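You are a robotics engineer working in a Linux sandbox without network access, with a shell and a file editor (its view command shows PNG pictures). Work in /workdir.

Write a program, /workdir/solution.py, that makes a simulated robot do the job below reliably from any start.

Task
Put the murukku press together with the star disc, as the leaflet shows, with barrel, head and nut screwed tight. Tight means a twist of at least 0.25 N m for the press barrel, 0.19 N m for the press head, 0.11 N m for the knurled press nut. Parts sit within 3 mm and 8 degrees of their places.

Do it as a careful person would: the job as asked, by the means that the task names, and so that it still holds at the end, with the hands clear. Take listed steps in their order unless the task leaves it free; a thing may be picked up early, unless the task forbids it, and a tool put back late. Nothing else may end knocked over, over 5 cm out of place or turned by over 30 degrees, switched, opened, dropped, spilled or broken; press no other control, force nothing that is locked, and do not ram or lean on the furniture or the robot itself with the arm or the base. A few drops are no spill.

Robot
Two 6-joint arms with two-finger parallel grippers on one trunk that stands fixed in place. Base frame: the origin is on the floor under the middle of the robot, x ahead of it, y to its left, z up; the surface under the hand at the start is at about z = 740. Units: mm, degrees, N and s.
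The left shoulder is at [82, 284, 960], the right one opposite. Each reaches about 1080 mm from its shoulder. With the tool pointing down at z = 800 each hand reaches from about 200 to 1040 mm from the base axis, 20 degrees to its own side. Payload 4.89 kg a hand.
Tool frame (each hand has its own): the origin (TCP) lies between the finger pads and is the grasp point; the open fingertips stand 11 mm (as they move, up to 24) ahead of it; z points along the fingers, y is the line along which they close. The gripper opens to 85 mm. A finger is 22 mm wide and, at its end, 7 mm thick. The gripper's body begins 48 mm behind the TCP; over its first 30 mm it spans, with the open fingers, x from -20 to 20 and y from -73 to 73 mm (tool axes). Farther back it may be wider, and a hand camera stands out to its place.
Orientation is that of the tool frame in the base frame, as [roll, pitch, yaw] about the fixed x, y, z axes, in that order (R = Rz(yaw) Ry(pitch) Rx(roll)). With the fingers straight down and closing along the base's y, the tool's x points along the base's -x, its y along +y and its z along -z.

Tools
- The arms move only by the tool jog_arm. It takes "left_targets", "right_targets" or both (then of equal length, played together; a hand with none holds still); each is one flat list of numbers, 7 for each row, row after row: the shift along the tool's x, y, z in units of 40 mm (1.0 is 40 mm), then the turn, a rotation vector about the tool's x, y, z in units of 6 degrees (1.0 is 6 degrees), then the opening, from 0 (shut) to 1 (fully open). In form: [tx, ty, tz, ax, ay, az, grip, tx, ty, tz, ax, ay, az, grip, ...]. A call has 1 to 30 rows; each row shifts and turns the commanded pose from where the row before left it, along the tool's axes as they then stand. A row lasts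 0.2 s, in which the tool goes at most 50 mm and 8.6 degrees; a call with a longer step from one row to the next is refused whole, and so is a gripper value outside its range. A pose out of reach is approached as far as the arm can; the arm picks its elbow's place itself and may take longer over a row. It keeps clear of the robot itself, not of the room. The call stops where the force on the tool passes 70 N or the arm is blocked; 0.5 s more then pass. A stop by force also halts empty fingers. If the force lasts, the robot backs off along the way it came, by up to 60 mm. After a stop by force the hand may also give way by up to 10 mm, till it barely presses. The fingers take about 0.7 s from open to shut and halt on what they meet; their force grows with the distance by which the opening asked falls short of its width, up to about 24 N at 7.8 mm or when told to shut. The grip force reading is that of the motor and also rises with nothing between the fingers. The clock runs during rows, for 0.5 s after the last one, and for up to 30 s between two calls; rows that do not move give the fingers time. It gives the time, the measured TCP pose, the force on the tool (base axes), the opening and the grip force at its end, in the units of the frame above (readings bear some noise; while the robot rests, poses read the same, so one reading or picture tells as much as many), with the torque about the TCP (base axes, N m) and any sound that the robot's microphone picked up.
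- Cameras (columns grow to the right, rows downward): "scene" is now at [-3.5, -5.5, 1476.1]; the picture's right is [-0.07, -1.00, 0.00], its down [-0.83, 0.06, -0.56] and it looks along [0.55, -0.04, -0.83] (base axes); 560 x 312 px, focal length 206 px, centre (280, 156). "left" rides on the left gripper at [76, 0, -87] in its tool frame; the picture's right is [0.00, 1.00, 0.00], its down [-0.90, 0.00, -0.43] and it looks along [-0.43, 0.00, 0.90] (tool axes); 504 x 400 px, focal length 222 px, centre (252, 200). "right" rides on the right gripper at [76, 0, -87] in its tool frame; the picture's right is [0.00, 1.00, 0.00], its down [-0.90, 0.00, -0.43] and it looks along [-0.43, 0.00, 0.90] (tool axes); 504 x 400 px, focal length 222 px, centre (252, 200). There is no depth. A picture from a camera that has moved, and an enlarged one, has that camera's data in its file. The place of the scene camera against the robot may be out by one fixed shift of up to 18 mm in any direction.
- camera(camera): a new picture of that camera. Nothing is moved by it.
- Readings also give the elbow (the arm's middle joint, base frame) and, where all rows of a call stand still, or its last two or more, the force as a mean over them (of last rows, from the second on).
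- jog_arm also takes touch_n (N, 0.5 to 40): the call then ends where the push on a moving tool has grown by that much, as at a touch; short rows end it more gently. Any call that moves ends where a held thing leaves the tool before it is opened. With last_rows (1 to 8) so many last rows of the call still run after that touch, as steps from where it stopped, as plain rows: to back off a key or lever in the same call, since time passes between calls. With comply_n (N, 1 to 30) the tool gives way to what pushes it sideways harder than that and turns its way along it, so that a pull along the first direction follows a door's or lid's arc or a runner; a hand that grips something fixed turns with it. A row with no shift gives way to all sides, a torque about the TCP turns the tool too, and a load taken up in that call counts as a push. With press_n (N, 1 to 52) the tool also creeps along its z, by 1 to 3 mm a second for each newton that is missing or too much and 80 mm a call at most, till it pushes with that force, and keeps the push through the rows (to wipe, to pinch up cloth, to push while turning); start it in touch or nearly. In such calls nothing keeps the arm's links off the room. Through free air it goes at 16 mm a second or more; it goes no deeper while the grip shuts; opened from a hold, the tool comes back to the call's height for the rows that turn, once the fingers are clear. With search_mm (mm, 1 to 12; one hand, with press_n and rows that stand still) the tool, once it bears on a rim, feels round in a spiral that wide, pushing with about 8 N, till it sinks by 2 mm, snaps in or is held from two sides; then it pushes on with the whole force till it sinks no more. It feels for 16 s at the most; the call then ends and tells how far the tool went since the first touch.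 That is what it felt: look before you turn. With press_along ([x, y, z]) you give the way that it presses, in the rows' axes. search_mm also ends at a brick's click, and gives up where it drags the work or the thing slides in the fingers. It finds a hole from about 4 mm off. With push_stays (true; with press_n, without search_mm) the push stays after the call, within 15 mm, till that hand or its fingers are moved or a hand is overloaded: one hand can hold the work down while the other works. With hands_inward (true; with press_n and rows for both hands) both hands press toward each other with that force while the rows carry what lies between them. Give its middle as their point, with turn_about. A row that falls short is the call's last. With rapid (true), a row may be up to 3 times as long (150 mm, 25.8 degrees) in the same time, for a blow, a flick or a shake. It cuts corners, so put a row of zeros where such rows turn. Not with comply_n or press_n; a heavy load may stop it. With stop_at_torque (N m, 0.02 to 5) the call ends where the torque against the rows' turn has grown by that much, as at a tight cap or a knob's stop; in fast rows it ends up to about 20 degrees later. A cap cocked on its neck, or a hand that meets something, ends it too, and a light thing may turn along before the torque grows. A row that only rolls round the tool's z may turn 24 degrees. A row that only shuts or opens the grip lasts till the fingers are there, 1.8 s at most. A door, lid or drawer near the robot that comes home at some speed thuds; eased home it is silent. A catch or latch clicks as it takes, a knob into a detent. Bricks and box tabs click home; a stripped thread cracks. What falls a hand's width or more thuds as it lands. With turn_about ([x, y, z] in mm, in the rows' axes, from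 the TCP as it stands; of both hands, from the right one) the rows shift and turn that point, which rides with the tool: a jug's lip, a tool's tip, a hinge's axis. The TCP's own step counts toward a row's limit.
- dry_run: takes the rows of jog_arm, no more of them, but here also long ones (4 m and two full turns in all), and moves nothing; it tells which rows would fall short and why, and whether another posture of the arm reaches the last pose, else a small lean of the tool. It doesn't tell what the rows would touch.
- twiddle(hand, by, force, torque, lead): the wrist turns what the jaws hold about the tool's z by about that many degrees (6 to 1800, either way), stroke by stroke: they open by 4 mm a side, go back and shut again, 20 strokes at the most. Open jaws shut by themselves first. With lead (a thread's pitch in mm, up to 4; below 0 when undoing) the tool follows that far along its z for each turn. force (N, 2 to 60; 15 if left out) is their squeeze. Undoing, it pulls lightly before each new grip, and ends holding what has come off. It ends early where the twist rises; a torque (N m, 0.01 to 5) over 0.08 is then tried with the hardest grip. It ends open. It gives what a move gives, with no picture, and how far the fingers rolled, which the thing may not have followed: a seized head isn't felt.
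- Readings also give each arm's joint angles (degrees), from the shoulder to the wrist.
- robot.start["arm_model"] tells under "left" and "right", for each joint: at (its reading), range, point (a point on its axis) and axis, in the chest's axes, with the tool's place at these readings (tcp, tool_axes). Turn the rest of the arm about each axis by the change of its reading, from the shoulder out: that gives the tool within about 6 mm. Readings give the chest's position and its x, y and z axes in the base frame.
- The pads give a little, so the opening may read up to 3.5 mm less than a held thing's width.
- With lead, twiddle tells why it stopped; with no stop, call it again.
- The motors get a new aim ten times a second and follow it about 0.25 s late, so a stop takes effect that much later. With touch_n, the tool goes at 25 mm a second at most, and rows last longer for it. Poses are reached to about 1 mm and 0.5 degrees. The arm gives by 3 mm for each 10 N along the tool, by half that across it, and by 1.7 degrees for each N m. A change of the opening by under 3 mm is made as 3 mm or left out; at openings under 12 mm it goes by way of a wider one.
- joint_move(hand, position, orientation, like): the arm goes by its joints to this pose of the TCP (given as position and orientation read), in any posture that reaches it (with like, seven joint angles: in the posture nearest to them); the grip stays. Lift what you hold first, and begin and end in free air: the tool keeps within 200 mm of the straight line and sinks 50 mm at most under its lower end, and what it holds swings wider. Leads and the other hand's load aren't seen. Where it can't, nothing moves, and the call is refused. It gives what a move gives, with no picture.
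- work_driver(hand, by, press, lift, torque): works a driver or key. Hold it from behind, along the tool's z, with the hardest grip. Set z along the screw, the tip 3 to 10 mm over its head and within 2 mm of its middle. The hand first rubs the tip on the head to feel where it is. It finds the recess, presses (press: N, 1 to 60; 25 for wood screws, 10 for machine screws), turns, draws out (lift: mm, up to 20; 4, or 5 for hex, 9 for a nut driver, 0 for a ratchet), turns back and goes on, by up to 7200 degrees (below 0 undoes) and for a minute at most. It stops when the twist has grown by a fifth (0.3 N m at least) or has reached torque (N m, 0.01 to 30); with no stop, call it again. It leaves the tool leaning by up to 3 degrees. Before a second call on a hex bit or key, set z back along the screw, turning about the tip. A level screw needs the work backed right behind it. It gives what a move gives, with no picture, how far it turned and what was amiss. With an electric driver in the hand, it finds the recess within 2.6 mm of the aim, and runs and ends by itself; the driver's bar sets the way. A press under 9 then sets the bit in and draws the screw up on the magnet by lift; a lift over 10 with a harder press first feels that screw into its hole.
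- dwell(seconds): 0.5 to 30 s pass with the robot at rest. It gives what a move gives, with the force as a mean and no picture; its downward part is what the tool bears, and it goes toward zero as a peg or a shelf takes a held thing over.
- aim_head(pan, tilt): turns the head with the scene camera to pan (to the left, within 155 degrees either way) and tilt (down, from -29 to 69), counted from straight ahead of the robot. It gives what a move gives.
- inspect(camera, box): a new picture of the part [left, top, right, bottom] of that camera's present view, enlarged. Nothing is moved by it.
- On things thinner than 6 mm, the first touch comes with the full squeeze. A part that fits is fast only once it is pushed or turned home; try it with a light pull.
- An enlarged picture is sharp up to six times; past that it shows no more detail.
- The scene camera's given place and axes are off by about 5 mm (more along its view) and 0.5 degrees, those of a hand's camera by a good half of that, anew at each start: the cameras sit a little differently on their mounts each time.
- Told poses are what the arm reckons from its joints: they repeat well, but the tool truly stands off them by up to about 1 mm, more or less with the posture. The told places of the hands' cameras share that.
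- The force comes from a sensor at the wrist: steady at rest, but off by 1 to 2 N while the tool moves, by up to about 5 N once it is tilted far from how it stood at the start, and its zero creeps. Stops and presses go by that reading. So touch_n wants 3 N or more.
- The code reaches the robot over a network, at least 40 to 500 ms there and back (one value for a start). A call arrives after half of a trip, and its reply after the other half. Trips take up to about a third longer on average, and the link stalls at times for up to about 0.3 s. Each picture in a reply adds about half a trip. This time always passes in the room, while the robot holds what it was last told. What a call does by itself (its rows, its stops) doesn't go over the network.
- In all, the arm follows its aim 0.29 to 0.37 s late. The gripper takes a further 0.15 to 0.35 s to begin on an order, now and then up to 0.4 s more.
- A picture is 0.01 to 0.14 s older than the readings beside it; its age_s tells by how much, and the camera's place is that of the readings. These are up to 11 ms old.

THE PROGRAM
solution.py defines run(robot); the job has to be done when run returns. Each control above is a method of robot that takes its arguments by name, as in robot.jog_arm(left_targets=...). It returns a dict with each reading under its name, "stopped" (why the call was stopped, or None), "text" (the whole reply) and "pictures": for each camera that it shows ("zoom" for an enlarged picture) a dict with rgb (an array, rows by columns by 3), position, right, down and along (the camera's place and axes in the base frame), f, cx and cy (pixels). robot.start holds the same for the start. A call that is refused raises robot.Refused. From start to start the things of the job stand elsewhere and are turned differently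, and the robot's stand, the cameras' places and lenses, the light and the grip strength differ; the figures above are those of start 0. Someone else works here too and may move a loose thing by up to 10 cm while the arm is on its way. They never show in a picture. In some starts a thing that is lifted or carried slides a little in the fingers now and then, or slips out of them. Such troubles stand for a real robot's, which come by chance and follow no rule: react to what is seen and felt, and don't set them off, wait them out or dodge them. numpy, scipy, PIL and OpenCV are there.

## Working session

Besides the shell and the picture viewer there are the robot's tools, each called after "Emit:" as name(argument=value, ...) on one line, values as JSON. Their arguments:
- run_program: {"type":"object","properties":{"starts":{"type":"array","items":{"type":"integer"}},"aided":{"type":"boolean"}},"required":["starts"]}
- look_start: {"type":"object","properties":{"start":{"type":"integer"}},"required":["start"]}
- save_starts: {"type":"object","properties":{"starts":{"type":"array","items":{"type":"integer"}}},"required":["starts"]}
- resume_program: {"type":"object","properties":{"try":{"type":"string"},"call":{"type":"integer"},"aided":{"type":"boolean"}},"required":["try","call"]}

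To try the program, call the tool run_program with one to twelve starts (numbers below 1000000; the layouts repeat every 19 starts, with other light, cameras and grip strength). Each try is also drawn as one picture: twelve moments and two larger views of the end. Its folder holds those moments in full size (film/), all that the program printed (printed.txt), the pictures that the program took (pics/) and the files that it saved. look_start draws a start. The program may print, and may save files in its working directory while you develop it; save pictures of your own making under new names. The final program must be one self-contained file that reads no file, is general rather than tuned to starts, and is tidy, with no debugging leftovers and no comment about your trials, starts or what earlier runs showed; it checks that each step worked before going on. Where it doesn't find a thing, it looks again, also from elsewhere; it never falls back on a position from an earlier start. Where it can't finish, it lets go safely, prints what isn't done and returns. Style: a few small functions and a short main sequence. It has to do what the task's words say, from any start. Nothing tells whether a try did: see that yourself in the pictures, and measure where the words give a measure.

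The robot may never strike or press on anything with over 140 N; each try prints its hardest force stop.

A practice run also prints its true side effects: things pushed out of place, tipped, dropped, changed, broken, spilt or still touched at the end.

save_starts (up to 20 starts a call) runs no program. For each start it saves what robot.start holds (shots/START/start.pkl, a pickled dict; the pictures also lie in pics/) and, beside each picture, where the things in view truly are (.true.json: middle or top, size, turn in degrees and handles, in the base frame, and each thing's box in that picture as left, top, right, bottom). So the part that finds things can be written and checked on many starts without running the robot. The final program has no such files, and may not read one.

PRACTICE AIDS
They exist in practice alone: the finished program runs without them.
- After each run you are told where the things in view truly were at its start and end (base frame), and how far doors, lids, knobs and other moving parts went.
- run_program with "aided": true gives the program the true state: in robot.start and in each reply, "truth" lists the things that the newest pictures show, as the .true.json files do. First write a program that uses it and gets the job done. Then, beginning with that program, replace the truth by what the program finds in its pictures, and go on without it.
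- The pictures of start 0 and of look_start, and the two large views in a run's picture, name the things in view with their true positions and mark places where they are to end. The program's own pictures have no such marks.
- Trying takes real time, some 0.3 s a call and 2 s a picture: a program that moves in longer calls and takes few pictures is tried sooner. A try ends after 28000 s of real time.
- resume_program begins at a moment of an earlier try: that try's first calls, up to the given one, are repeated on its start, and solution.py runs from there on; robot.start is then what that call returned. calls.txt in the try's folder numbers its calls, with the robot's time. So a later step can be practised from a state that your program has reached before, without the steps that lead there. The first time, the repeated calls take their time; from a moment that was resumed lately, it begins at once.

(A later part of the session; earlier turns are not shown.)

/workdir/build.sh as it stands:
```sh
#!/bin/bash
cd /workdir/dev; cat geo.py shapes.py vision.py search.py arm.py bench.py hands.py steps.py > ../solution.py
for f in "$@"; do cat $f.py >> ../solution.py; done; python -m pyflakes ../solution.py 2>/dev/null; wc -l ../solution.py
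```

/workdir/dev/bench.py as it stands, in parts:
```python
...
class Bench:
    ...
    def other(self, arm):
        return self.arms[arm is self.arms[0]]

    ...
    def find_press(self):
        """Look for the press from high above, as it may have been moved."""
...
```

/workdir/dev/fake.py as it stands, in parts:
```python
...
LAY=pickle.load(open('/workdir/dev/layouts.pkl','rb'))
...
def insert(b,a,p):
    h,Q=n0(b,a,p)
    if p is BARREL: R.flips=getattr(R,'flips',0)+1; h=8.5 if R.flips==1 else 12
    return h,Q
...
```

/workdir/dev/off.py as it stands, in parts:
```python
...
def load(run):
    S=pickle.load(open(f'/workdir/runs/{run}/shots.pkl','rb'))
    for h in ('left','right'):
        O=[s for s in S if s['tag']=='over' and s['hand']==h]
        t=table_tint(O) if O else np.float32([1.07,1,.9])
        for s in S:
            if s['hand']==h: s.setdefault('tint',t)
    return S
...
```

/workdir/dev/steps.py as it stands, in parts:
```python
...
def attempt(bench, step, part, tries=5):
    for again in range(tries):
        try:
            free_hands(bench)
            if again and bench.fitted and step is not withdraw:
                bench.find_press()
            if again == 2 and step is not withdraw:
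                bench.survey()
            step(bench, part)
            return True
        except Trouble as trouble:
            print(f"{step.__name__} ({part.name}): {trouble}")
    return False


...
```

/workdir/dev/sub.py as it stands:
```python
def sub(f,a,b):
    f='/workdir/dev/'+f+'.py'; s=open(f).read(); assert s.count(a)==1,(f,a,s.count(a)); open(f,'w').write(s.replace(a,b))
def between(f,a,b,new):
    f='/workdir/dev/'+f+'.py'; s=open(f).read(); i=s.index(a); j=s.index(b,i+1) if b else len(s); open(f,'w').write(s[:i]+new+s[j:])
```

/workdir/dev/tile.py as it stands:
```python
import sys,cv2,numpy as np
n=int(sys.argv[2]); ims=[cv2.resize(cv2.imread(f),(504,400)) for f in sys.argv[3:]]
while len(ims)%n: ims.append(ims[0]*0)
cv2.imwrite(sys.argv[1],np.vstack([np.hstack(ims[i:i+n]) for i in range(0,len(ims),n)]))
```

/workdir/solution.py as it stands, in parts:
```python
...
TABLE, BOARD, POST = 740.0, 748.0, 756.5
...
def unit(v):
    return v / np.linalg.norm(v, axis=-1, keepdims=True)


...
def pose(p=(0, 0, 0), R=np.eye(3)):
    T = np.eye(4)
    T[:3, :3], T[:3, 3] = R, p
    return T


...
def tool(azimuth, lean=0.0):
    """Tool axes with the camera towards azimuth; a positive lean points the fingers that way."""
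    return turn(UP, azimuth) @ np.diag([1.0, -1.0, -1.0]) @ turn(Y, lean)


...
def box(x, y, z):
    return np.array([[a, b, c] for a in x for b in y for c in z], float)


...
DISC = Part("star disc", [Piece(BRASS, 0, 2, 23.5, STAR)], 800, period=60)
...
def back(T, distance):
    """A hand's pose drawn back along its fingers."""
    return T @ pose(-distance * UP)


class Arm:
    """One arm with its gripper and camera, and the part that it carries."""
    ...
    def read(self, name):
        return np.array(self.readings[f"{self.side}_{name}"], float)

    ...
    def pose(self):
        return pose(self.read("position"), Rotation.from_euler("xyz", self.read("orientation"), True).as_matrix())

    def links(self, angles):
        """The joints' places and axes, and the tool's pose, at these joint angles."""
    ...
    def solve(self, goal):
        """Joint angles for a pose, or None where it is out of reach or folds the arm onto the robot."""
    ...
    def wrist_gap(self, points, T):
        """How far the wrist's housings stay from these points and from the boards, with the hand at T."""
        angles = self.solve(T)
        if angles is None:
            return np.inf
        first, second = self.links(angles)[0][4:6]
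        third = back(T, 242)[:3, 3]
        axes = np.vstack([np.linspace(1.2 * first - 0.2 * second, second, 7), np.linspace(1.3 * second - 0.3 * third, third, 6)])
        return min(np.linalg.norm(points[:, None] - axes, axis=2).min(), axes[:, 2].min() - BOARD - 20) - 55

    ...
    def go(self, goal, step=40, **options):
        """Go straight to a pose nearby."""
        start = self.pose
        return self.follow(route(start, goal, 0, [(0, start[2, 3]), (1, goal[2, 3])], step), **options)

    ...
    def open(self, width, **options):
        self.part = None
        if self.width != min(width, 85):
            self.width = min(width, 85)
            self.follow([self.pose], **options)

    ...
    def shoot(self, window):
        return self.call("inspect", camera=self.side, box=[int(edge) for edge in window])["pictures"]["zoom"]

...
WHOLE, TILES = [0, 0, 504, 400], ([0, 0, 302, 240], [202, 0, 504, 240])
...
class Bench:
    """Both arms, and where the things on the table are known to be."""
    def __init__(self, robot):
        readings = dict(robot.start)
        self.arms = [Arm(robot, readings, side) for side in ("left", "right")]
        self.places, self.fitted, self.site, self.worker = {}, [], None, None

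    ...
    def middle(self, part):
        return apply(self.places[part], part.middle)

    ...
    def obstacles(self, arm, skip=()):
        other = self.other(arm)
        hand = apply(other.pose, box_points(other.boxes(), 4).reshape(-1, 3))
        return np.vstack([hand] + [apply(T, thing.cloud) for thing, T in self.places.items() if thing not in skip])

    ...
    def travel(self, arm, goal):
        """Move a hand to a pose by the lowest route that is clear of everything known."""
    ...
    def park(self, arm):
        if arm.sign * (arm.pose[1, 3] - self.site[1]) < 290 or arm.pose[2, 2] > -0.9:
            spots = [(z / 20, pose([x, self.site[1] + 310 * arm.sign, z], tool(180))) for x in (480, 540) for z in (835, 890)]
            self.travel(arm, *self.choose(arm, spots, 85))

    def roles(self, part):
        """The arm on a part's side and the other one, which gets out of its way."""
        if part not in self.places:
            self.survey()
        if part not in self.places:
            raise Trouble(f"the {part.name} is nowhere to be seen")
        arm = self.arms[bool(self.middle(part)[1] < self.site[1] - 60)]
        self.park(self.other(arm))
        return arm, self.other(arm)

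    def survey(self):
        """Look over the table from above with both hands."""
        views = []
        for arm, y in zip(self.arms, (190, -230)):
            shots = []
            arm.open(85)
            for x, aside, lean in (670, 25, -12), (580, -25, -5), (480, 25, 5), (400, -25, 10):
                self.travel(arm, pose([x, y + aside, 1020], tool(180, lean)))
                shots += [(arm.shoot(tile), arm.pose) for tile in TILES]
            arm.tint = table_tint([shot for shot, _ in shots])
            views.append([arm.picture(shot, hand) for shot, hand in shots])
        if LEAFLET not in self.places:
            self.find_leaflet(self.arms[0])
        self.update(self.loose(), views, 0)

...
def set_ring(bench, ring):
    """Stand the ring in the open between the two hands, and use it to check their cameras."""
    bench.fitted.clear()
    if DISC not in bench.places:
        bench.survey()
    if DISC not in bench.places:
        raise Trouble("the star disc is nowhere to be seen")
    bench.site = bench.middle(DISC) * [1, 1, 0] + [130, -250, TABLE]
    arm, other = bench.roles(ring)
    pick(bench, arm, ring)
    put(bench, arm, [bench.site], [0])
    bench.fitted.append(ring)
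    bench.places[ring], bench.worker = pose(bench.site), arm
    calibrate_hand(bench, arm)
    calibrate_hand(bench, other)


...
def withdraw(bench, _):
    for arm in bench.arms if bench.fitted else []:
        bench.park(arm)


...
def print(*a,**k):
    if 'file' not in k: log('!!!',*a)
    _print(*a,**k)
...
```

View /workdir/runs/049_start46/film.png

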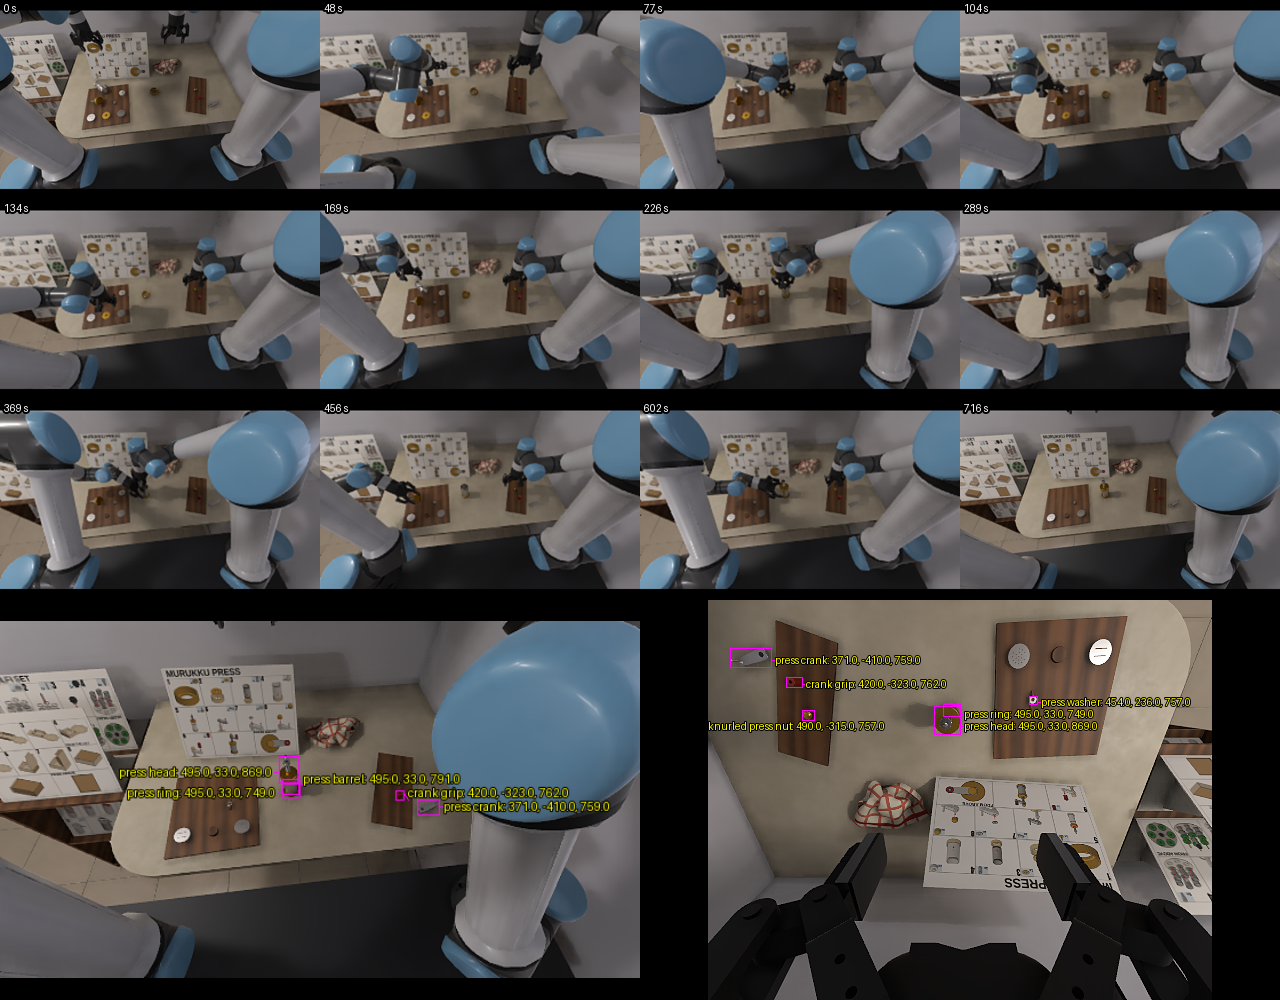

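```bash
cd /workdir && cat dev/fake.py; ls shots | head -30; python3 - <<'E'
import pickle,sys,numpy as np
sys.path.insert(0,'.')
import solution as S
np.set_printoptions(precision=0,suppress=True)
st=pickle.load(open('shots/8/start.pkl','rb'))
class R: start=st
a=S.Arm(R,dict(st),'right')
for p in ([396,-420.6,824.5],[378,-412,830],[398,-522,830],[508,-484,830],[553,-556,830],[371,-410,770]):
    T=S.pose(p,S.tool(180)); q=a.solve(T); print(p,q,*a.links(q)[0][3:])
E
```

```text
import pickle,sys,time,traceback
exec(open('/workdir/solution.py').read().split('# DEBUG')[0])
np.set_printoptions(precision=0,suppress=True,linewidth=200)
LAY=pickle.load(open('/workdir/dev/layouts.pkl','rb'))
NAMES={'press ring':RING,'star disc':DISC,'press barrel':BARREL,'press piston':PISTON,'press head':HEAD,'press crank':CRANK,'press washer':WASHER,'knurled press nut':NUT,'crank grip':GRIP,'ribbon disc':SPARES[0],'sieve disc':SPARES[1]}
def truth(k,rng=None):
    d=LAY[k]; s=np.array(d['star disc']['centre']); out={}
    for n,p in NAMES.items():
        t=d.get(n) or dict(centre=np.array(LAY[0][n]['centre'])-LAY[0]['star disc']['centre']+s,yaw=0,tilt=0)
        out[p]=pose(t['centre'],turn(UP,t['yaw'])@turn(Y,t['tilt']))@pose(-p.middle)
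    t=d.get('murukku press leaflet') or dict(centre=s+[390,-80,115],yaw=-90)
    c=np.array(t['centre'])+turn(UP,t['yaw']+90)@[-96.5+80,0,0]; out[LEAFLET]=pose(c,turn(UP,t['yaw']+90)@turn(Y,-59))
    if rng is not None:
        for p in (HEAD,BARREL,PISTON,CRANK,NUT,GRIP,RING):
            for _ in range(50):
                m=apply(out[p],p.middle); T=pose(m+[*rng.uniform(-70,70,2),0],turn(UP,rng.uniform(-90,90)))@pose(-m)@out[p]
                c=apply(T,p.cloud); o=np.vstack([apply(U,q.cloud) for q,U in out.items() if q is not p])
                if c[:,0].min()>s[0]-140 and np.linalg.norm(c[::3,None,:2]-o[None,::2,:2],axis=2).min()>15: out[p]=T; break
    return out
class Fake:
    class Refused(Exception): pass
    def __init__(s,k):
        s.start=pickle.load(open(f'/workdir/shots/{k}/start.pkl','rb')); s.t=0; s.calls=0; s.pics=0; s.want=0; s.notes=[]
    def dwell(s,**k): return {}
    def dry_run(s,**k): s.calls+=1; return {'text':''}
    def jog_arm(s,left_targets=None,right_targets=None,**o):
        a=B.arms[left_targets is None]; rows=np.reshape(left_targets or right_targets,(-1,7)); T=a.pose; q=a.read('joint angles'); s.calls+=1; s.t+=.2*len(rows)+1
        for i,r in enumerate(rows):
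            pure=not r[:5].any()
            if np.linalg.norm(r[:3])*40>50 or np.linalg.norm(r[3:6])*6>(24 if pure else 8.6): raise s.Refused(str(r))
            T=T@pose(r[:3]*40,turn(r[3:6]*6))
            if pure: q[6]+=a.sense*r[5]*6
            elif i%5==4 or i==len(rows)-1:
                k=a.solve(T)
                if k is None: s.notes.append(f'{a.side[0]} unreachable {T[:3,3]}')
                else: q=k
            if abs(q[6])>175: s.notes.append('q7 limit')
            if a.side=='right' and T[1,3]<TR[DISC][1,3]-615 and T[2,3]>860: s.notes.append(f'sill {T[:3,3]}')
        w=rows[-1,6]*85
        return {a.side+'_position':T[:3,3],a.side+'_orientation':Rotation.from_matrix(T[:3,:3]).as_euler('xyz',True),a.side+'_joint angles':q,a.side+'_opening':w or s.want,'stopped':'torque' if 'stop_at_torque' in o else None}
class Pic: pass
def shoot(a,w): R.pics+=1; R.t+=.7
Arm.shoot=shoot; Arm.picture=lambda *a:Pic(); table_tint=lambda s:1
g0=Arm.grip
def grip(a,w): R.want=w; g0(a,w)
Arm.grip=grip; Arm.twist=lambda a,p:.5*(B.worker.width==0)*(1 if a is B.worker else -1)
n0=insert
def insert(b,a,p):
    h,Q=n0(b,a,p)
    if p is BARREL: R.flips=getattr(R,'flips',0)+1; h=8.5 if R.flips==1 else 12
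    return h,Q
fit=lambda part,T,*a,**k:(T,1); merit=lambda *a:1; calibrate=lambda p,T,ps:(np.zeros(6),T)
search=lambda part,*a:(1,pose(B.site) if part.name=='press' else B.places.get(part,TR[part]))
Bench.still_there=lambda *a:True
def update(b,m,views,least):
    if not least: b.places.update({p:T for p,T in TR.items() if p not in b.fitted})
Bench.update=update
i0=Bench.__init__
def init(b,r):
    global B; i0(b,r); B=b
Bench.__init__=init
c0=Bench.choose
def choose(b,arm,options,width,also=lambda T:[T],skip=()):
    r=c0(b,arm,options,width,also,skip); T=r[0]
    if skip or arm.part:
        gap=min(gaps(b.obstacles(arm,skip),hand_boxes(width),U).min() for U in also(T)); who=(arm.part or skip[0]).name[:2]+('H' if width==85 else '')
        lean=np.degrees(np.arccos(-T[2,2]*.99999))
        if gap<10 or V: R.notes.append(f'{who}{"+" if arm.part else "-"} gap{gap:.0f} az{bearing(T[:3,0]):.0f} lean{lean*np.sign(T[2,0]):.0f} q7 {arm.solve(T)[6]:.0f}')
    return r
Bench.choose=choose
V='v' in sys.argv
for k in eval(sys.argv[1]):
    R=Fake(k%19); TR=truth(k%19,np.random.default_rng(k) if k>18 else None); t0=time.time(); OUT=[]; print=lambda m:OUT.append(m)
    if "t" in sys.argv: Trouble.__init__=lambda s,m:traceback.print_stack(limit=5) or Exception.__init__(s,m)
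    run(R); del print; print(k,OUT[0],len(OUT),'t=%.0f calls=%d pics=%d cpu=%.0f'%(R.t,R.calls,R.pics,time.time()-t0),'; '.join(R.notes[:24 if V else 6]),flush=True)
0
1
10
11
12
13
14
15
16
17
18
2
3
4
5
6
7
8
9
[396, -420.6, 824.5] [-24.  -3.   0. 147. 144.  90. -24.] [  43. -405. 1385.] [ 254. -497. 1067.] [ 304. -381. 1067.] [ 396. -421.  967.]
[378, -412, 830] [-23.  -7.   0. 149. 142.  90. -23.] [  15. -393. 1382.] [ 236. -489. 1072.] [ 286. -372. 1072.] [ 378. -412.  972.]
[398, -522, 830] [-39.  -1.   0. 144. 143.  90. -39.] [  57. -409. 1385.] [ 240. -557. 1072.] [ 320. -459. 1072.] [ 398. -522.  972.]
[508, -484, 830] [-25.  12.   0. 129. 141.  90. -25.] [ 140. -450. 1376.] [ 363. -556. 1072.] [ 418. -441. 1072.] [ 508. -484.  972.]
[553, -556, 830] [-31.  18.   0. 120. 138.  90. -31.] [ 177. -481. 1364.] [ 402. -614. 1072.] [ 467. -505. 1072.] [ 553. -556.  972.]
[371, -410, 770] [-24.   7.   0. 154. 161.  90. -24.] [ 110. -434. 1382.] [ 228. -486. 1012.] [ 279. -370. 1012.] [ 371. -410.  912.]
```

View /workdir/start0/pics/000_scene.png

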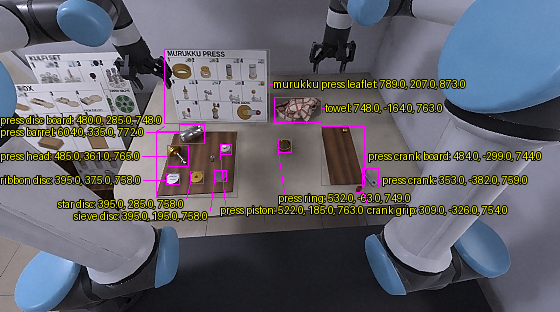

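```bash
cd /workdir && ./build.sh && cat >> solution.py <<'E'
def run(robot):
    import pickle
    b=Bench(robot); a=b.arms[1]; out=[]
    for p,az,lean in ([520,-330,1000],-110,75),([520,-330,1130],-110,95),([400,-300,1060],-90,90),([560,-380,900],-100,50):
        b.travel(a,pose(p,tool(az,lean))); s=a.shoot(WHOLE); out.append(s); cv2.imwrite('w%d.png'%len(out),s['rgb'][...,::-1])
    pickle.dump(out,open('w.pkl','wb'))
E
```

```text
1280 ../solution.py
```

Emit:
run_program(starts=[0], aided=true)

```text
start 0: the program ran to its end; ended at 14 s after 8 calls; force stops 0; side effects: none; picture: runs/050_start0/film.png
truly, at the start (base frame, mm): press ring middle [532.0, -63.0, 749.0], turned -107.0 degrees; star disc middle [395.0, 285.0, 758.0], turned 90.0 degrees; press piston middle [522.0, 185.0, 763.0], turned -77.0 degrees; press crank middle [353.0, -382.0, 759.0], turned 23.0 degrees; press washer middle [485.0, 235.0, 757.0], turned 90.0 degrees; crank grip middle [309.0, -326.0, 754.0], turned -150.0 degrees; press barrel middle [604.0, 335.0, 772.0], turned -165.0 degrees; press head middle [485.0, 361.0, 765.0], turned -136.0 degrees; knurled press nut middle [595.0, -342.0, 757.0], turned 47.0 degrees; towel middle [748.0, -164.0, 763.0], its own corners [[807.0, -182.0, 741.0], [778.0, -259.0, 741.0], [778.0, -248.0, 750.0], [782.0, -48.0, 741.0]], 23% lying open; murukku press leaflet middle [789.0, 207.0, 873.0], turned -95.0 degrees; press disc board middle [480.0, 285.0, 748.0], turned -90.0 degrees; ribbon disc middle [395.0, 375.0, 758.0], turned 90.0 degrees; press crank board middle [484.0, -299.0, 744.0], turned -93.0 degrees; sieve disc middle [395.0, 195.0, 758.0], turned 90.0 degrees
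truly, at the end (base frame, mm): press ring middle [532.0, -63.0, 749.0], turned -107.0 degrees; star disc middle [395.0, 285.0, 758.0], turned 90.0 degrees; press piston middle [522.0, 185.0, 763.0], turned -77.0 degrees; press crank middle [353.0, -382.0, 759.0], turned 23.0 degrees; press washer middle [485.0, 235.0, 757.0], turned 90.0 degrees; crank grip middle [309.0, -326.0, 754.0], turned -150.0 degrees; press barrel middle [604.0, 335.0, 772.0], turned -165.0 degrees; press head middle [485.0, 361.0, 765.0], turned -136.0 degrees; knurled press nut middle [595.0, -342.0, 757.0], turned 47.0 degrees; press crank board middle [484.0, -299.0, 744.0], turned -93.0 degrees; murukku press leaflet middle [789.0, 207.0, 873.0], turned -95.0 degrees; press disc board middle [480.0, 285.0, 748.0], turned -90.0 degrees; towel middle [748.0, -164.0, 763.0], its own corners [[807.0, -182.0, 741.0], [778.0, -259.0, 741.0], [778.0, -248.0, 750.0], [782.0, -48.0, 741.0]], 23% lying open; ribbon disc middle [395.0, 375.0, 758.0], turned 90.0 degrees; sieve disc middle [395.0, 195.0, 758.0], turned 90.0 degrees
```

```bash
cd /workdir && python3 dev/tile.py /tmp/w.png 2 runs/050_start0/w?.png; python3 -c "
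import cv2; print(cv2.imread('/tmp/w.png').shape, cv2.imread('runs/050_start0/w1.png').shape)"
```

```text
(800, 1008, 3) (400, 504, 3)
```

View /tmp/w.png

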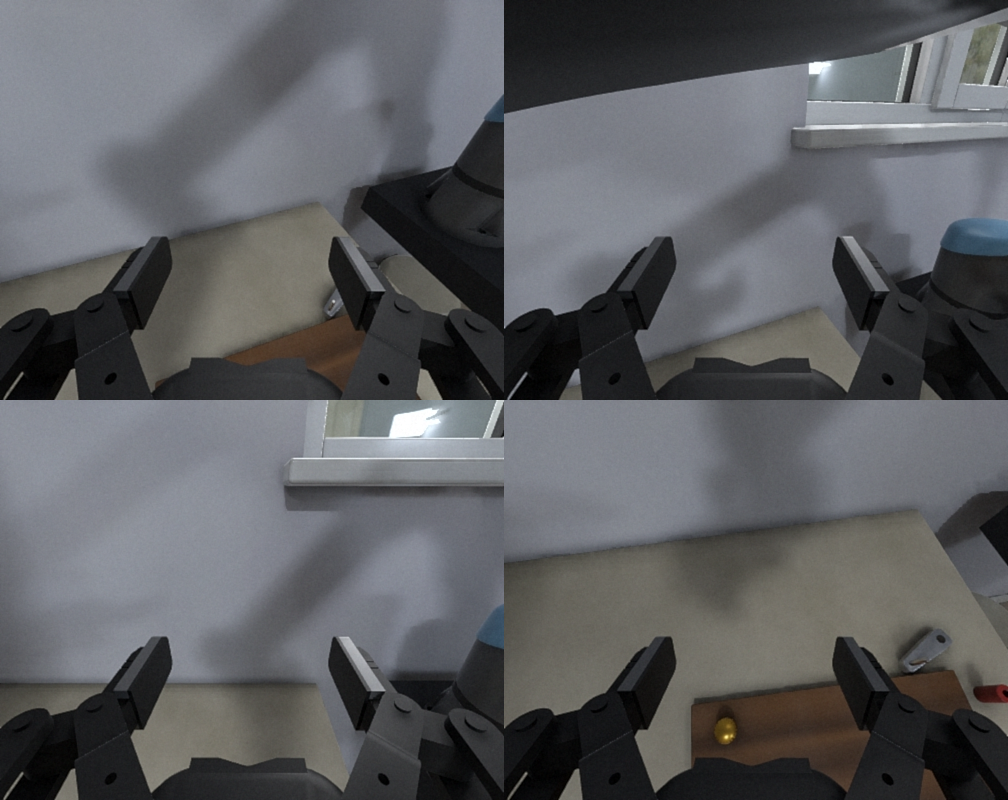

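```bash
cd /workdir && python3 - <<'E'
import pickle,numpy as np
np.set_printoptions(precision=0,suppress=True)
S=pickle.load(open('runs/050_start0/w.pkl','rb'))
def ray(i,u,v):
    s=S[i]; d=np.array(s['right'])*(u-s['cx'])/s['f']+np.array(s['down'])*(v-s['cy'])/s['f']+s['along']; return np.array(s['position']),d/np.linalg.norm(d)
def tri(*rs):
    A=sum(np.eye(3)-np.outer(d,d) for p,d in rs); b=sum((np.eye(3)-np.outer(d,d))@p for p,d in rs); return np.linalg.solve(A,b)
print(tri(ray(1,300,127),ray(2,292,58)),tri(ray(1,299,148),ray(2,290,83)),tri(ray(0,319,203),ray(3,413,110),ray(2,317,284)))
E
```

```text
[ 343. -577. 1183.] [ 345. -572. 1151.] [ 245. -601.  736.]
```

```bash
cd /workdir && ./build.sh && cat >> solution.py <<'E'
def run(robot):
    import pickle
    b=Bench(robot); a=b.arms[1]; out=[]
    def keep(s): out.append(s); cv2.imwrite('w%d.png'%len(out),cv2.resize(s['rgb'][...,::-1],None,fx=1,fy=1))
    b.travel(a,pose([750,-200,1000],tool(180)))
    robot.aim_head(pan=-80,tilt=15); keep(robot.camera(camera='scene')['pictures']['scene'])
    b.travel(a,pose([396,-385,830],tool(180)))
    robot.aim_head(pan=-55,tilt=30); keep(robot.camera(camera='scene')['pictures']['scene'])
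    for x,z in (396,830),(396,790),(470,830),(560,830),(396,900),(330,830):
        b.travel(a,pose([x,-340,z],tool(180)))
        try: a.go(pose([x,-500,z],tool(180)),4)
        except Trouble as t: print(t)
        print(a.pose[:3,3],a.read('elbow'),a.links(a.read('joint angles'))[0][4].round())
        a.go(pose([x,-340,z],tool(180)))
    print(a.model['point'],a.model['axis'].round(2))
    pickle.dump(out,open('w.pkl','wb'))
E
```

```text
1280 ../solution.py
```

Emit:
run_program(starts=[10], aided=true)

```text
start 10: the program ran to its end; ended at 78 s after 26 calls; force stops 0; side effects: none; picture: runs/051_start10/film.png
truly, at the start (base frame, mm): press ring middle [517.0, -47.0, 749.0], turned 132.0 degrees; star disc middle [395.0, 285.0, 758.0], turned 90.0 degrees; press piston middle [604.0, 185.0, 763.0], turned 110.0 degrees; press crank middle [513.0, -333.0, 767.0], turned -84.0 degrees; press washer middle [485.0, 235.0, 757.0], turned 90.0 degrees; crank grip middle [636.0, -339.0, 754.0], turned -153.0 degrees; press barrel middle [600.0, 260.0, 772.0], turned -166.0 degrees; press head middle [504.0, 347.0, 765.0], turned -36.0 degrees; knurled press nut middle [399.0, -275.0, 757.0], turned 97.0 degrees; towel middle [748.0, -164.0, 763.0], its own corners [[807.0, -182.0, 741.0], [778.0, -259.0, 741.0], [778.0, -248.0, 750.0], [782.0, -48.0, 741.0]], 23% lying open; press crank board middle [457.0, -293.0, 744.0], turned -70.0 degrees; press disc board middle [480.0, 285.0, 748.0], turned -90.0 degrees; ribbon disc middle [395.0, 375.0, 758.0], turned 90.0 degrees; sieve disc middle [395.0, 195.0, 758.0], turned 90.0 degrees; murukku press leaflet middle [782.0, 201.0, 873.0], turned -90.0 degrees
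truly, at the end (base frame, mm): press ring middle [517.0, -47.0, 749.0], turned 132.0 degrees; star disc middle [395.0, 285.0, 758.0], turned 90.0 degrees; press piston middle [604.0, 185.0, 763.0], turned 110.0 degrees; press crank middle [513.0, -333.0, 767.0], turned -84.0 degrees; press washer middle [485.0, 235.0, 757.0], turned 90.0 degrees; crank grip middle [636.0, -339.0, 754.0], turned -153.0 degrees; press barrel middle [600.0, 260.0, 772.0], turned -166.0 degrees; press head middle [504.0, 347.0, 765.0], turned -36.0 degrees; knurled press nut middle [399.0, -275.0, 757.0], turned 97.0 degrees; press crank board middle [457.0, -293.0, 744.0], turned -70.0 degrees; press disc board middle [480.0, 285.0, 748.0], turned -90.0 degrees; ribbon disc middle [395.0, 375.0, 758.0], turned 90.0 degrees; sieve disc middle [395.0, 195.0, 758.0], turned 90.0 degrees; murukku press leaflet middle [782.0, 201.0, 873.0], turned -90.0 degrees
the right arm was stopped: stopped in row 27 (right hand): the arm was blocked (forearm on something outside); the commanded pose is now the measured one
[ 394.2 -423.7  823.5] [  44.1 -404.9 1384. ] [ 253. -499. 1066.]
[ 396.4 -499.4  789.5] [ 100.  -439.9 1383. ] [ 241. -543. 1032.]
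the right arm was stopped: stopped in row 21 (right hand): the arm was blocked (forearm on something outside); the commanded pose is now the measured one
[ 469.7 -399.5  823.2] [ 117.2 -429.  1381.2] [ 340. -493. 1065.]
the right arm was stopped: stopped in row 25 (right hand): the arm was blocked (forearm on something outside); the commanded pose is now the measured one
[ 566.8 -414.5  821.6] [ 192.9 -448.  1362.8] [ 439. -512. 1063.]
the right arm was stopped: stopped in row 21 (right hand): the arm was blocked (forearm on something outside); the commanded pose is now the measured one
[ 394.2 -402.   896.1] [ -38.8 -375.9 1371. ] [ 257. -486. 1138.]
[ 329.8 -499.7  829.4] [  -8.9 -341.2 1372. ] [ 169. -520. 1072.]
[[  60.  -420.     0. ]
 [  54.  -282.1    0. ]
 [  54.  -282.1    0. ]
 [ 183.  -407.6  406.7]
 [ 559.6 -391.1  298.9]
 [ 554.  -264.2  298.9]
 [ 653.8 -259.8  198.9]] [[ 0.    0.    1.  ]
 [-0.04  1.    0.  ]
 [ 0.    0.    0.  ]
 [-0.04  1.    0.  ]
 [ 0.04 -1.    0.  ]
 [-1.   -0.04  0.  ]
 [-0.    0.   -1.  ]]
```

```bash
cd /workdir && python3 dev/tile.py /tmp/w.png 2 runs/051_start10/w?.png
```

```text
(no output)
```

View /tmp/w.png

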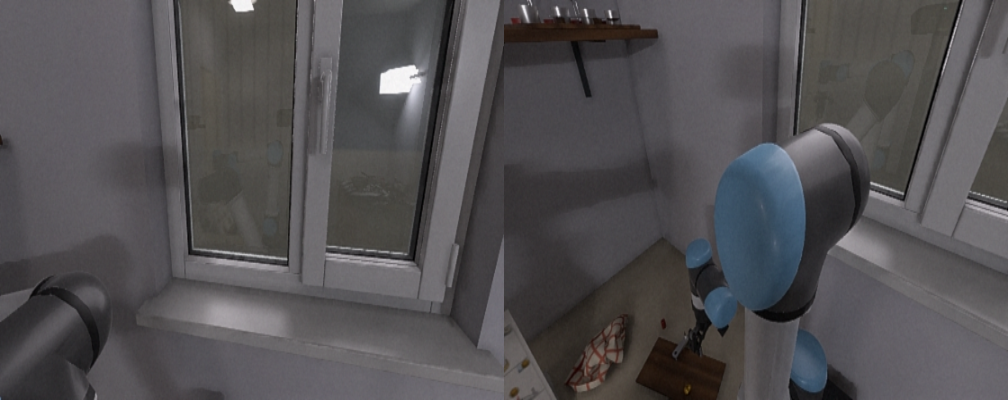

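```bash
cd /workdir && ./build.sh && cat >> solution.py <<'E'
def run(robot):
    b=Bench(robot); a=b.arms[1]
    for x,z in (640,830),(700,830),(780,830),(640,900),(560,900),(560,980),(470,1000),(396,1000),(330,900),(360,860),(560,800),(470,800),(430,800),(640,790):
        a.go(pose([x,-375,z],tool(180)))
        try: a.go(pose([x,-440 if x>500 else -480,z],tool(180)),2.3); r='free'
        except Trouble as t: r=str(t)[70:110]
        print(r,a.pose[:3,3].round(),a.read('elbow').round(),a.links(a.read('joint angles'))[0][4].round())
        a.go(pose([x,-375,z],tool(180)))
E
```

```text
1280 ../solution.py
```

Emit:
run_program(starts=[4], aided=true)

```text
start 4: the program ran to its end; ended at 148 s after 47 calls; force stops 0; side effects: none; picture: runs/052_start4/film.png
truly, at the start (base frame, mm): press ring middle [507.0, 4.0, 749.0], turned -122.0 degrees; star disc middle [374.0, 288.0, 758.0], turned 95.0 degrees; press piston middle [443.0, 198.0, 763.0], turned -169.0 degrees; press crank middle [402.0, -248.0, 767.0], turned 60.0 degrees; press washer middle [468.0, 245.0, 757.0], turned 95.0 degrees; crank grip middle [599.0, -299.0, 762.0], turned -172.0 degrees; press barrel middle [547.0, 311.0, 772.0], turned 42.0 degrees; press head middle [463.0, 364.0, 765.0], turned 59.0 degrees; knurled press nut middle [327.0, -305.0, 757.0], turned -71.0 degrees; murukku press leaflet middle [758.0, 232.0, 873.0], turned -93.0 degrees; press disc board middle [459.0, 295.0, 748.0], turned -85.0 degrees; towel middle [748.0, -164.0, 763.0], its own corners [[807.0, -182.0, 741.0], [778.0, -259.0, 741.0], [778.0, -248.0, 750.0], [782.0, -48.0, 741.0]], 23% lying open; press crank board middle [459.0, -294.0, 744.0], turned -80.0 degrees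; ribbon disc middle [367.0, 377.0, 758.0], turned 95.0 degrees; sieve disc middle [382.0, 198.0, 758.0], turned 95.0 degrees
truly, at the end (base frame, mm): press ring middle [507.0, 4.0, 749.0], turned -122.0 degrees; star disc middle [374.0, 288.0, 758.0], turned 95.0 degrees; press piston middle [443.0, 198.0, 763.0], turned -169.0 degrees; press crank middle [402.0, -248.0, 767.0], turned 60.0 degrees; press washer middle [468.0, 245.0, 757.0], turned 95.0 degrees; crank grip middle [599.0, -299.0, 762.0], turned -172.0 degrees; press barrel middle [547.0, 311.0, 772.0], turned 42.0 degrees; press head middle [463.0, 364.0, 765.0], turned 59.0 degrees; knurled press nut middle [327.0, -305.0, 757.0], turned -71.0 degrees; press crank board middle [459.0, -294.0, 744.0], turned -80.0 degrees; towel middle [748.0, -164.0, 763.0], its own corners [[807.0, -182.0, 741.0], [778.0, -259.0, 741.0], [778.0, -248.0, 750.0], [782.0, -48.0, 741.0]], 23% lying open; murukku press leaflet middle [758.0, 232.0, 873.0], turned -93.0 degrees; press disc board middle [459.0, 295.0, 748.0], turned -85.0 degrees; ribbon disc middle [367.0, 377.0, 758.0], turned 95.0 degrees; sieve disc middle [382.0, 198.0, 758.0], turned 95.0 degrees
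free [ 640. -439.  830.] [ 237. -461. 1344.] [ 510. -535. 1073.]
free [ 701. -438.  830.] [ 279. -466. 1321.] [ 574. -538. 1072.]
free [ 781. -441.  830.] [ 332. -473. 1282.] [ 655. -545. 1072.]
free [ 640. -440.  901.] [ 197. -450. 1361.] [ 511. -535. 1142.]
 blocked (forearm on something outside); [ 566. -393.  899.] [ 137. -430. 1378.] [ 443. -496. 1141.]
free [ 560. -438.  980.] [  86. -421. 1384.] [ 426. -529. 1221.]
free [ 471. -480. 1001.] [  -2. -380. 1379.] [ 326. -548. 1243.]
free [ 396. -482. 1000.] [ -70. -326. 1354.] [ 244. -532. 1242.]
 blocked (forearm on something outside); [ 330. -429.  897.] [-112. -306. 1332.] [ 179. -485. 1139.]
blocked (forearm on something outside);  [ 358. -442.  854.] [ -34. -356. 1370.] [ 208. -500. 1096.]
free [ 560. -439.  801.] [ 204. -459. 1358.] [ 426. -529. 1043.]
blocked (forearm on something outside);  [ 468. -448.  788.] [ 154. -452. 1373.] [ 329. -526. 1031.]
 blocked (forearm on something outside); [ 428. -467.  798.] [ 111. -440. 1382.] [ 280. -532. 1040.]
free [ 641. -442.  791.] [ 263. -469. 1330.] [ 509. -537. 1033.]
```

```bash
cd /workdir && python3 - <<'E'
import numpy as np
from scipy.optimize import differential_evolution as de
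B=[((44,-405,1384),(253,-499,1066)),((117,-429,1381),(340,-493,1065)),((193,-448,1363),(439,-512,1063)),((-39,-376,1371),(257,-486,1138)),((137,-430,1378),(443,-496,1141)),((-112,-306,1332),(179,-485,1139)),((-34,-356,1370),(208,-500,1096)),((154,-452,1373),(329,-526,1031)),((111,-440,1382),(280,-532,1040))]
F=[((100,-440,1383),(241,-543,1032)),((-9,-341,1372),(169,-520,1072)),((237,-461,1344),(510,-535,1073)),((197,-450,1361),(511,-535,1142)),((86,-421,1384),(426,-529,1221)),((-2,-380,1379),(326,-548,1243)),((-70,-326,1354),(244,-532,1242)),((204,-459,1358),(426,-529,1043)),((15,-393,1382),(236,-489,1072))]
def d(L,p,ext):
    out=[]
    for e,f in L:
        e,f=np.array(e,float),np.array(f,float); u=(f-e)[:2]/np.linalg.norm((f-e)[:2]); n=np.array([u[1],-u[0],0])
        P=np.vstack([np.linspace(e,f,60),f+ext*n]); out.append(np.linalg.norm(np.maximum(np.maximum([p[0],-999,p[3]]-P,P-[p[1],p[2],p[4]]),0),axis=1).min())
    return np.array(out)
for s in range(4):
    r=de(lambda p:((d(B,p,p[6])-p[5])**2).sum()+(np.minimum(d(F,p,p[6])-p[5],0)**2).sum(),[(0,300),(330,480),(-600,-500),(1050,1180),(1120,1260),(30,65),(0,50)],seed=s,maxiter=120,popsize=10)
    p=r.x;print(p.round(),r.fun,d(B,p,p[6]).round(),d(F,p,p[6]).round())
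E
```

```text
[ 167.  413. -551. 1087. 1141.   30.   36.] 231.37950440365495 [29. 33. 30. 32. 30. 36. 20. 36. 31.] [ 23.  29.  43.  66.  80. 102. 101.  31.  33.]
[ 167.  413. -551. 1087. 1157.   30.   36.] 231.37950440085194 [29. 33. 30. 32. 30. 36. 20. 36. 31.] [23. 29. 41. 56. 64. 86. 85. 31. 33.]
[ 167.  414. -551. 1088. 1145.   30.   35.] 231.6414846360272 [30. 33. 30. 32. 30. 36. 20. 36. 31.] [23. 29. 41. 63. 76. 98. 97. 31. 33.]
[ 167.  413. -551. 1087. 1150.   30.   36.] 231.37950434673695 [29. 33. 30. 32. 30. 36. 20. 36. 31.] [23. 29. 41. 60. 71. 93. 92. 31. 33.]
```

```bash
cd /workdir && python3 - <<'E'
exec(open('dev/sub.py').read())
sub('arm','''        """How far the wrist's housings stay from these points and from the boards, with the hand at T."""''','''        """How far the forearm and the wrist's housings stay from these points and from the boards, with the hand at T."""''')
sub('arm','''        first, second = self.links(angles)[0][4:6]
        third = back(T, 242)[:3, 3]
        axes = np.vstack([np.linspace(1.2 * first - 0.2 * second, second, 7), np.linspace(1.3 * second - 0.3 * third, third, 6)])
''','''        elbow, first, second = self.links(angles)[0][3:6]
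        third = back(T, 242)[:3, 3]
        ends = (elbow + first) / 2, 1.2 * first - 0.2 * second, 1.3 * second - 0.3 * third
        axes = np.linspace(ends, (first, second, third), 7).reshape(-1, 3)
''')
sub('bench','''LIFTS = ''','''# The wall at the table's right end, and a ledge on it, as points from the press's site.
WALL = np.r_[box(range(-400, 400, 50), [-640], range(0, 600, 50)), box(range(-340, -60, 30), [-595], (370, 400))]
LIFTS = ''')
sub('bench','''self.places, self.fitted, self.site, self.worker = {}, [], None, None''','''self.places, self.fitted, self.site, self.worker, self.wall = {}, [], None, None, WALL[:0]''')
sub('bench','''        return np.vstack([hand] + [apply''','''        return np.vstack([hand, self.wall] + [apply''')
sub('bench','''        views = []
        for arm, y in''','''        views = []
        self.withdraw()
        for arm, y in''')
sub('bench','''    def roles(self, part):''','''    def withdraw(self):
        if self.site is not None:
            for arm in sorted(self.arms, key=lambda arm: arm.sign * (arm.pose[1, 3] - self.site[1]), reverse=True):
                self.park(arm)

    def roles(self, part):''')
sub('steps','''    bench.site = bench.middle(DISC) * [1, 1, 0] + [130, -250, TABLE]
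''','''    bench.site = bench.middle(DISC) * [1, 1, 0] + [130, -250, TABLE]
    bench.wall = bench.site + WALL
''')
sub('steps','''    for arm in bench.arms if bench.fitted else []:
        bench.park(arm)
''','''    bench.withdraw()
''')
sub('fake','''            if a.side=='right' and T[1,3]<TR[DISC][1,3]-615 and T[2,3]>860: s.notes.append(f'sill {T[:3,3]}')
''','''            if a.side=='right' and T[1,3]<TR[DISC][1,3]-600:
                k=a.solve(T)
                if k is not None:
                    e,f,g=a.links(k)[0][3:6]; P=np.vstack([np.linspace(e,f,40),f+36*unit(f-g)])-s.shift
                    s.sill=min(s.sill,np.linalg.norm(np.maximum(np.maximum([167,-999,1087]-P,P-[413,-551,1150]),0),axis=1).min()-30,P[:,1].min()+610-30)
''')
sub('fake','s.notes=[]',"s.notes=[]; s.sill=99; c=LAY[k]['star disc']['centre']; s.shift=np.array([LAY[k]['towel']['centre'][0]-748 if 'towel' in LAY[k] else round((c[0]-385)/50)*50,round((c[1]-287)/50)*50,0])")
sub('fake',"'t=%.0f calls","'sill %.0f'%R.sill,'t=%.0f calls")
sub('fake',"if gap<10 or V:","if gap<10 or V or lean>3 and who in('cr','nu','gr'):")
E
./build.sh; python3 - <<'E'
import pickle,sys,numpy as np
sys.path.insert(0,'/workdir')
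import solution as S
st=pickle.load(open('/workdir/shots/4/start.pkl','rb'))
class R: start=st
a=S.Arm(R,dict(st),'right')
B=[(394,-424,824),(470,-400,823),(567,-414,822),(394,-402,896),(566,-393,899),(330,-429,897),(358,-442,854),(468,-448,788),(428,-467,798)]
F=[(396,-499,790),(330,-500,830),(640,-439,830),(560,-438,980),(560,-439,801),(378,-412,830),(371,-410,770),(371,-410,845),(353,-382,845),(673,-378,845),(480,-277,890)]
for site in (479,32),(538,32),(510,43):
    W=S.WALL+[*site,740]
    print([round(a.wrist_gap(W,S.pose(p,S.tool(180)))) for p in B],[round(a.wrist_gap(W,S.pose(p,S.tool(180)))) for p in F])
E
(python3 dev/fake.py "range(0,19)" > /tmp/f1.txt 2>&1 &  python3 dev/fake.py "range(19,38)" > /tmp/f2.txt 2>&1; wait); cat /tmp/f1.txt /tmp/f2.txt | cut -c1-220
```

```text
1289 ../solution.py
[6, 10, 3, 0, -5, 2, -11, 0, -5] [-11, -7, 2, 4, -6, 9, 35, 4, 20, 42, 77]
[7, 10, -1, 0, -13, 11, -11, 0, -5] [-11, 10, -14, 6, -6, 9, 35, 4, 20, 32, 77]
[-1, 2, -6, -10, -23, -9, -21, -10, -15] [-19, -10, -20, -7, -17, 0, 24, -5, 10, 29, 66]
0 Done. 1 sill 13 t=977 calls=552 pics=196 cpu=23 riH- gap3 az-111 lean62 q7 58; cr- gap15 az-157 lean15 q7 -36; cr+ gap175 az105 lean15 q7 102; gr- gap38 az165 lean15 q7 4; gr+ gap51 az165 lean15 q7 38
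1 Done. 1 sill 39 t=976 calls=561 pics=196 cpu=25 riH- gap3 az-102 lean62 q7 87
2 Done. 1 sill 24 t=964 calls=548 pics=196 cpu=22 riH- gap3 az102 lean62 q7 83
3 Done. 1 sill 27 t=978 calls=558 pics=196 cpu=23 riH- gap3 az-129 lean62 q7 50
4 Done. 1 sill 44 t=970 calls=551 pics=196 cpu=23 riH- gap3 az-102 lean62 q7 72
5 Done. 1 sill 17 t=956 calls=547 pics=196 cpu=24 riH- gap3 az102 lean62 q7 85
6 Done. 1 sill 16 t=984 calls=557 pics=196 cpu=24 riH- gap3 az-111 lean62 q7 68; cr- gap27 az-70 lean15 q7 -127; cr+ gap176 az105 lean15 q7 98; gr- gap46 az165 lean15 q7 10; gr+ gap51 az165 lean15 q7 35
7 Done. 1 sill 21 t=987 calls=560 pics=196 cpu=25 riH- gap3 az-102 lean62 q7 86; cr- gap27 az-164 lean-15 q7 -48; cr+ gap124 az105 lean-15 q7 113
8 Done. 1 sill 12 t=979 calls=555 pics=196 cpu=25 riH- gap3 az-120 lean62 q7 47; gr- gap38 az165 lean15 q7 2; gr+ gap51 az165 lean15 q7 39
9 Done. 1 sill 31 t=975 calls=559 pics=196 cpu=24 riH- gap3 az-111 lean62 q7 89; cr- gap37 az55 lean-14 q7 122; cr+ gap106 az105 lean-25 q7 112
10 Done. 1 sill 16 t=966 calls=552 pics=196 cpu=24 riH- gap3 az-102 lean62 q7 73
11 Done. 1 sill 15 t=972 calls=551 pics=196 cpu=25 riH- gap3 az-93 lean62 q7 90; cr- gap40 az56 lean13 q7 129
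12 Done. 1 sill 75 t=930 calls=529 pics=191 cpu=20 riH- gap3 az-111 lean62 q7 66
13 Done. 1 sill 54 t=977 calls=556 pics=196 cpu=24 riH- gap3 az-102 lean62 q7 92
14 Done. 1 sill 42 t=964 calls=550 pics=196 cpu=24 riH- gap3 az102 lean62 q7 82
15 Done. 1 sill 99 t=967 calls=553 pics=196 cpu=24 riH- gap3 az-120 lean62 q7 50
16 Done. 1 sill 23 t=966 calls=550 pics=196 cpu=24 riH- gap3 az102 lean62 q7 90; cr- gap38 az-111 lean10 q7 -79
17 Done. 1 sill 22 t=970 calls=551 pics=196 cpu=24 ba- gap10 az-140 lean30 q7 31; riH- gap3 az-102 lean62 q7 82; cr- gap27 az-175 lean15 q7 -28; cr+ gap176 az105 lean15 q7 95
18 Done. 1 sill 32 t=962 calls=547 pics=196 cpu=24 riH- gap3 az102 lean62 q7 91
19 Done. 1 sill 26 t=979 calls=556 pics=196 cpu=23 riH- gap3 az-84 lean62 q7 110; gr- gap38 az165 lean15 q7 3; gr+ gap51 az165 lean15 q7 38
20 Done. 1 sill 47 t=965 calls=549 pics=196 cpu=24 riH- gap3 az102 lean62 q7 81
21 Done. 1 sill 21 t=963 calls=552 pics=196 cpu=22 riH- gap3 az102 lean62 q7 83; nu- gap37 az-120 lean15 q7 -65; nu+ gap197 az165 lean15 q7 37
22 screw (barrel): the left hand has no room 6 sill 99 t=592 calls=316 pics=117 cpu=13 
23 screw (barrel): the left hand has no room 6 sill 99 t=584 calls=312 pics=117 cpu=13 
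24 Done. 1 sill 21 t=959 calls=596 pics=196 cpu=24 riH- gap3 az102 lean62 q7 85; nu- gap37 az-165 lean15 q7 -23; nu+ gap199 az165 lean15 q7 39
25 Done. 1 sill 14 t=978 calls=556 pics=196 cpu=24 riH- gap3 az-111 lean62 q7 68; gr- gap41 az150 lean25 q7 9; gr+ gap60 az150 lean25 q7 44
26 screw (barrel): the left hand has no room 6 sill 99 t=599 calls=314 pics=117 cpu=14 
27 Done. 1 sill 16 t=983 calls=602 pics=196 cpu=24 riH- gap3 az-102 lean62 q7 74; cr- gap27 az132 lean-15 q7 34; cr+ gap124 az105 lean-15 q7 115; nu- gap37 az165 lean15 q7 3; nu+ gap181 az165 lean15 q7 43; gr- gap38 az16
28 Done. 1 sill 17 t=990 calls=555 pics=196 cpu=25 riH- gap3 az-111 lean62 q7 89; cr- gap31 az138 lean26 q7 4; cr+ gap176 az105 lean15 q7 90
29 Done. 1 sill 10 t=972 calls=551 pics=196 cpu=24 riH- gap3 az-120 lean62 q7 46
30 screw (barrel): the left hand has no room 6 sill 99 t=583 calls=312 pics=117 cpu=12 
31 screw (barrel): the left hand has no room 6 sill 99 t=588 calls=314 pics=117 cpu=13 
32 Done. 1 sill 71 t=970 calls=558 pics=196 cpu=24 riH- gap3 az-102 lean62 q7 92
33 Done. 1 sill 35 t=959 calls=547 pics=196 cpu=23 riH- gap3 az102 lean62 q7 82
34 Done. 1 sill 99 t=974 calls=553 pics=196 cpu=25 riH- gap2 az-138 lean62 q7 32
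35 fit_part (piston): the left hand has no clear way 6 sill 99 t=683 calls=391 pics=144 cpu=20 riH- gap3 az102 lean62 q7 90
36 Done. 1 sill 38 t=967 calls=551 pics=196 cpu=24 riH- gap3 az-102 lean62 q7 82; cr- gap27 az146 lean15 q7 11; cr+ gap176 az105 lean15 q7 95
37 screw (barrel): the left hand has no room 6 sill 99 t=586 calls=312 pics=117 cpu=12 
```

```bash
cd /workdir && python3 - <<'E'
exec(open('dev/sub.py').read())
sub('steps','''                bench.find_press()
''','''                bench.find_press()
            if again and step is screw:
                bench.worker = bench.other(bench.worker)
''')
E
./build.sh; (python3 dev/fake.py "[22,23,26]" > /tmp/f1.txt 2>&1 &  python3 dev/fake.py "[30,31,35]" t > /tmp/f2.txt 2>&1; wait); cat /tmp/f1.txt | cut -c1-200; grep -v "^ " /tmp/f2.txt | cut -c1-200; tail -12 /tmp/f2.txt; ./build.sh debug; rm -rf runs/049*/pics
```

```text
1291 ../solution.py
22 screw (barrel): the left hand has no room 2 sill 39 t=1028 calls=574 pics=199 cpu=23 riH- gap3 az102 lean62 q7 66
23 screw (barrel): the left hand has no room 2 sill 41 t=1010 calls=569 pics=199 cpu=23 riH- gap3 az102 lean62 q7 90
26 screw (barrel): the left hand has no room 2 sill 25 t=1026 calls=571 pics=199 cpu=24 riH- gap3 az102 lean62 q7 78
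30 screw (barrel): the left hand has no room 2 sill 12 t=1011 calls=599 pics=199 cpu=24 riH- gap3 az102 lean62 q7 87; cr- gap40 az24 lean13 q7 158; nu- gap37 az180 lean15 q7 -9; nu+ gap197 az165 lean1
31 screw (barrel): the left hand has no room 2 sill 99 t=967 calls=547 pics=194 cpu=20 riH- gap3 az102 lean62 q7 79
35 fit_part (piston): the left hand has no clear way 6 sill 99 t=683 calls=391 pics=144 cpu=20 riH- gap3 az102 lean62 q7 90
  File "<string>", line 1030, in insert
  File "<string>", line 701, in travel
  File "/workdir/dev/fake.py", line 78, in <lambda>
    if "t" in sys.argv: Trouble.__init__=lambda s,m:traceback.print_stack(limit=5) or Exception.__init__(s,m)
  File "<string>", line 1213, in fit_part
  File "/workdir/dev/fake.py", line 53, in insert
    h,Q=n0(b,a,p)
  File "<string>", line 1030, in insert
  File "<string>", line 701, in travel
  File "/workdir/dev/fake.py", line 78, in <lambda>
    if "t" in sys.argv: Trouble.__init__=lambda s,m:traceback.print_stack(limit=5) or Exception.__init__(s,m)
35 fit_part (piston): the left hand has no clear way 6 sill 99 t=683 calls=391 pics=144 cpu=20 riH- gap3 az102 lean62 q7 90
1391 ../solution.py
```

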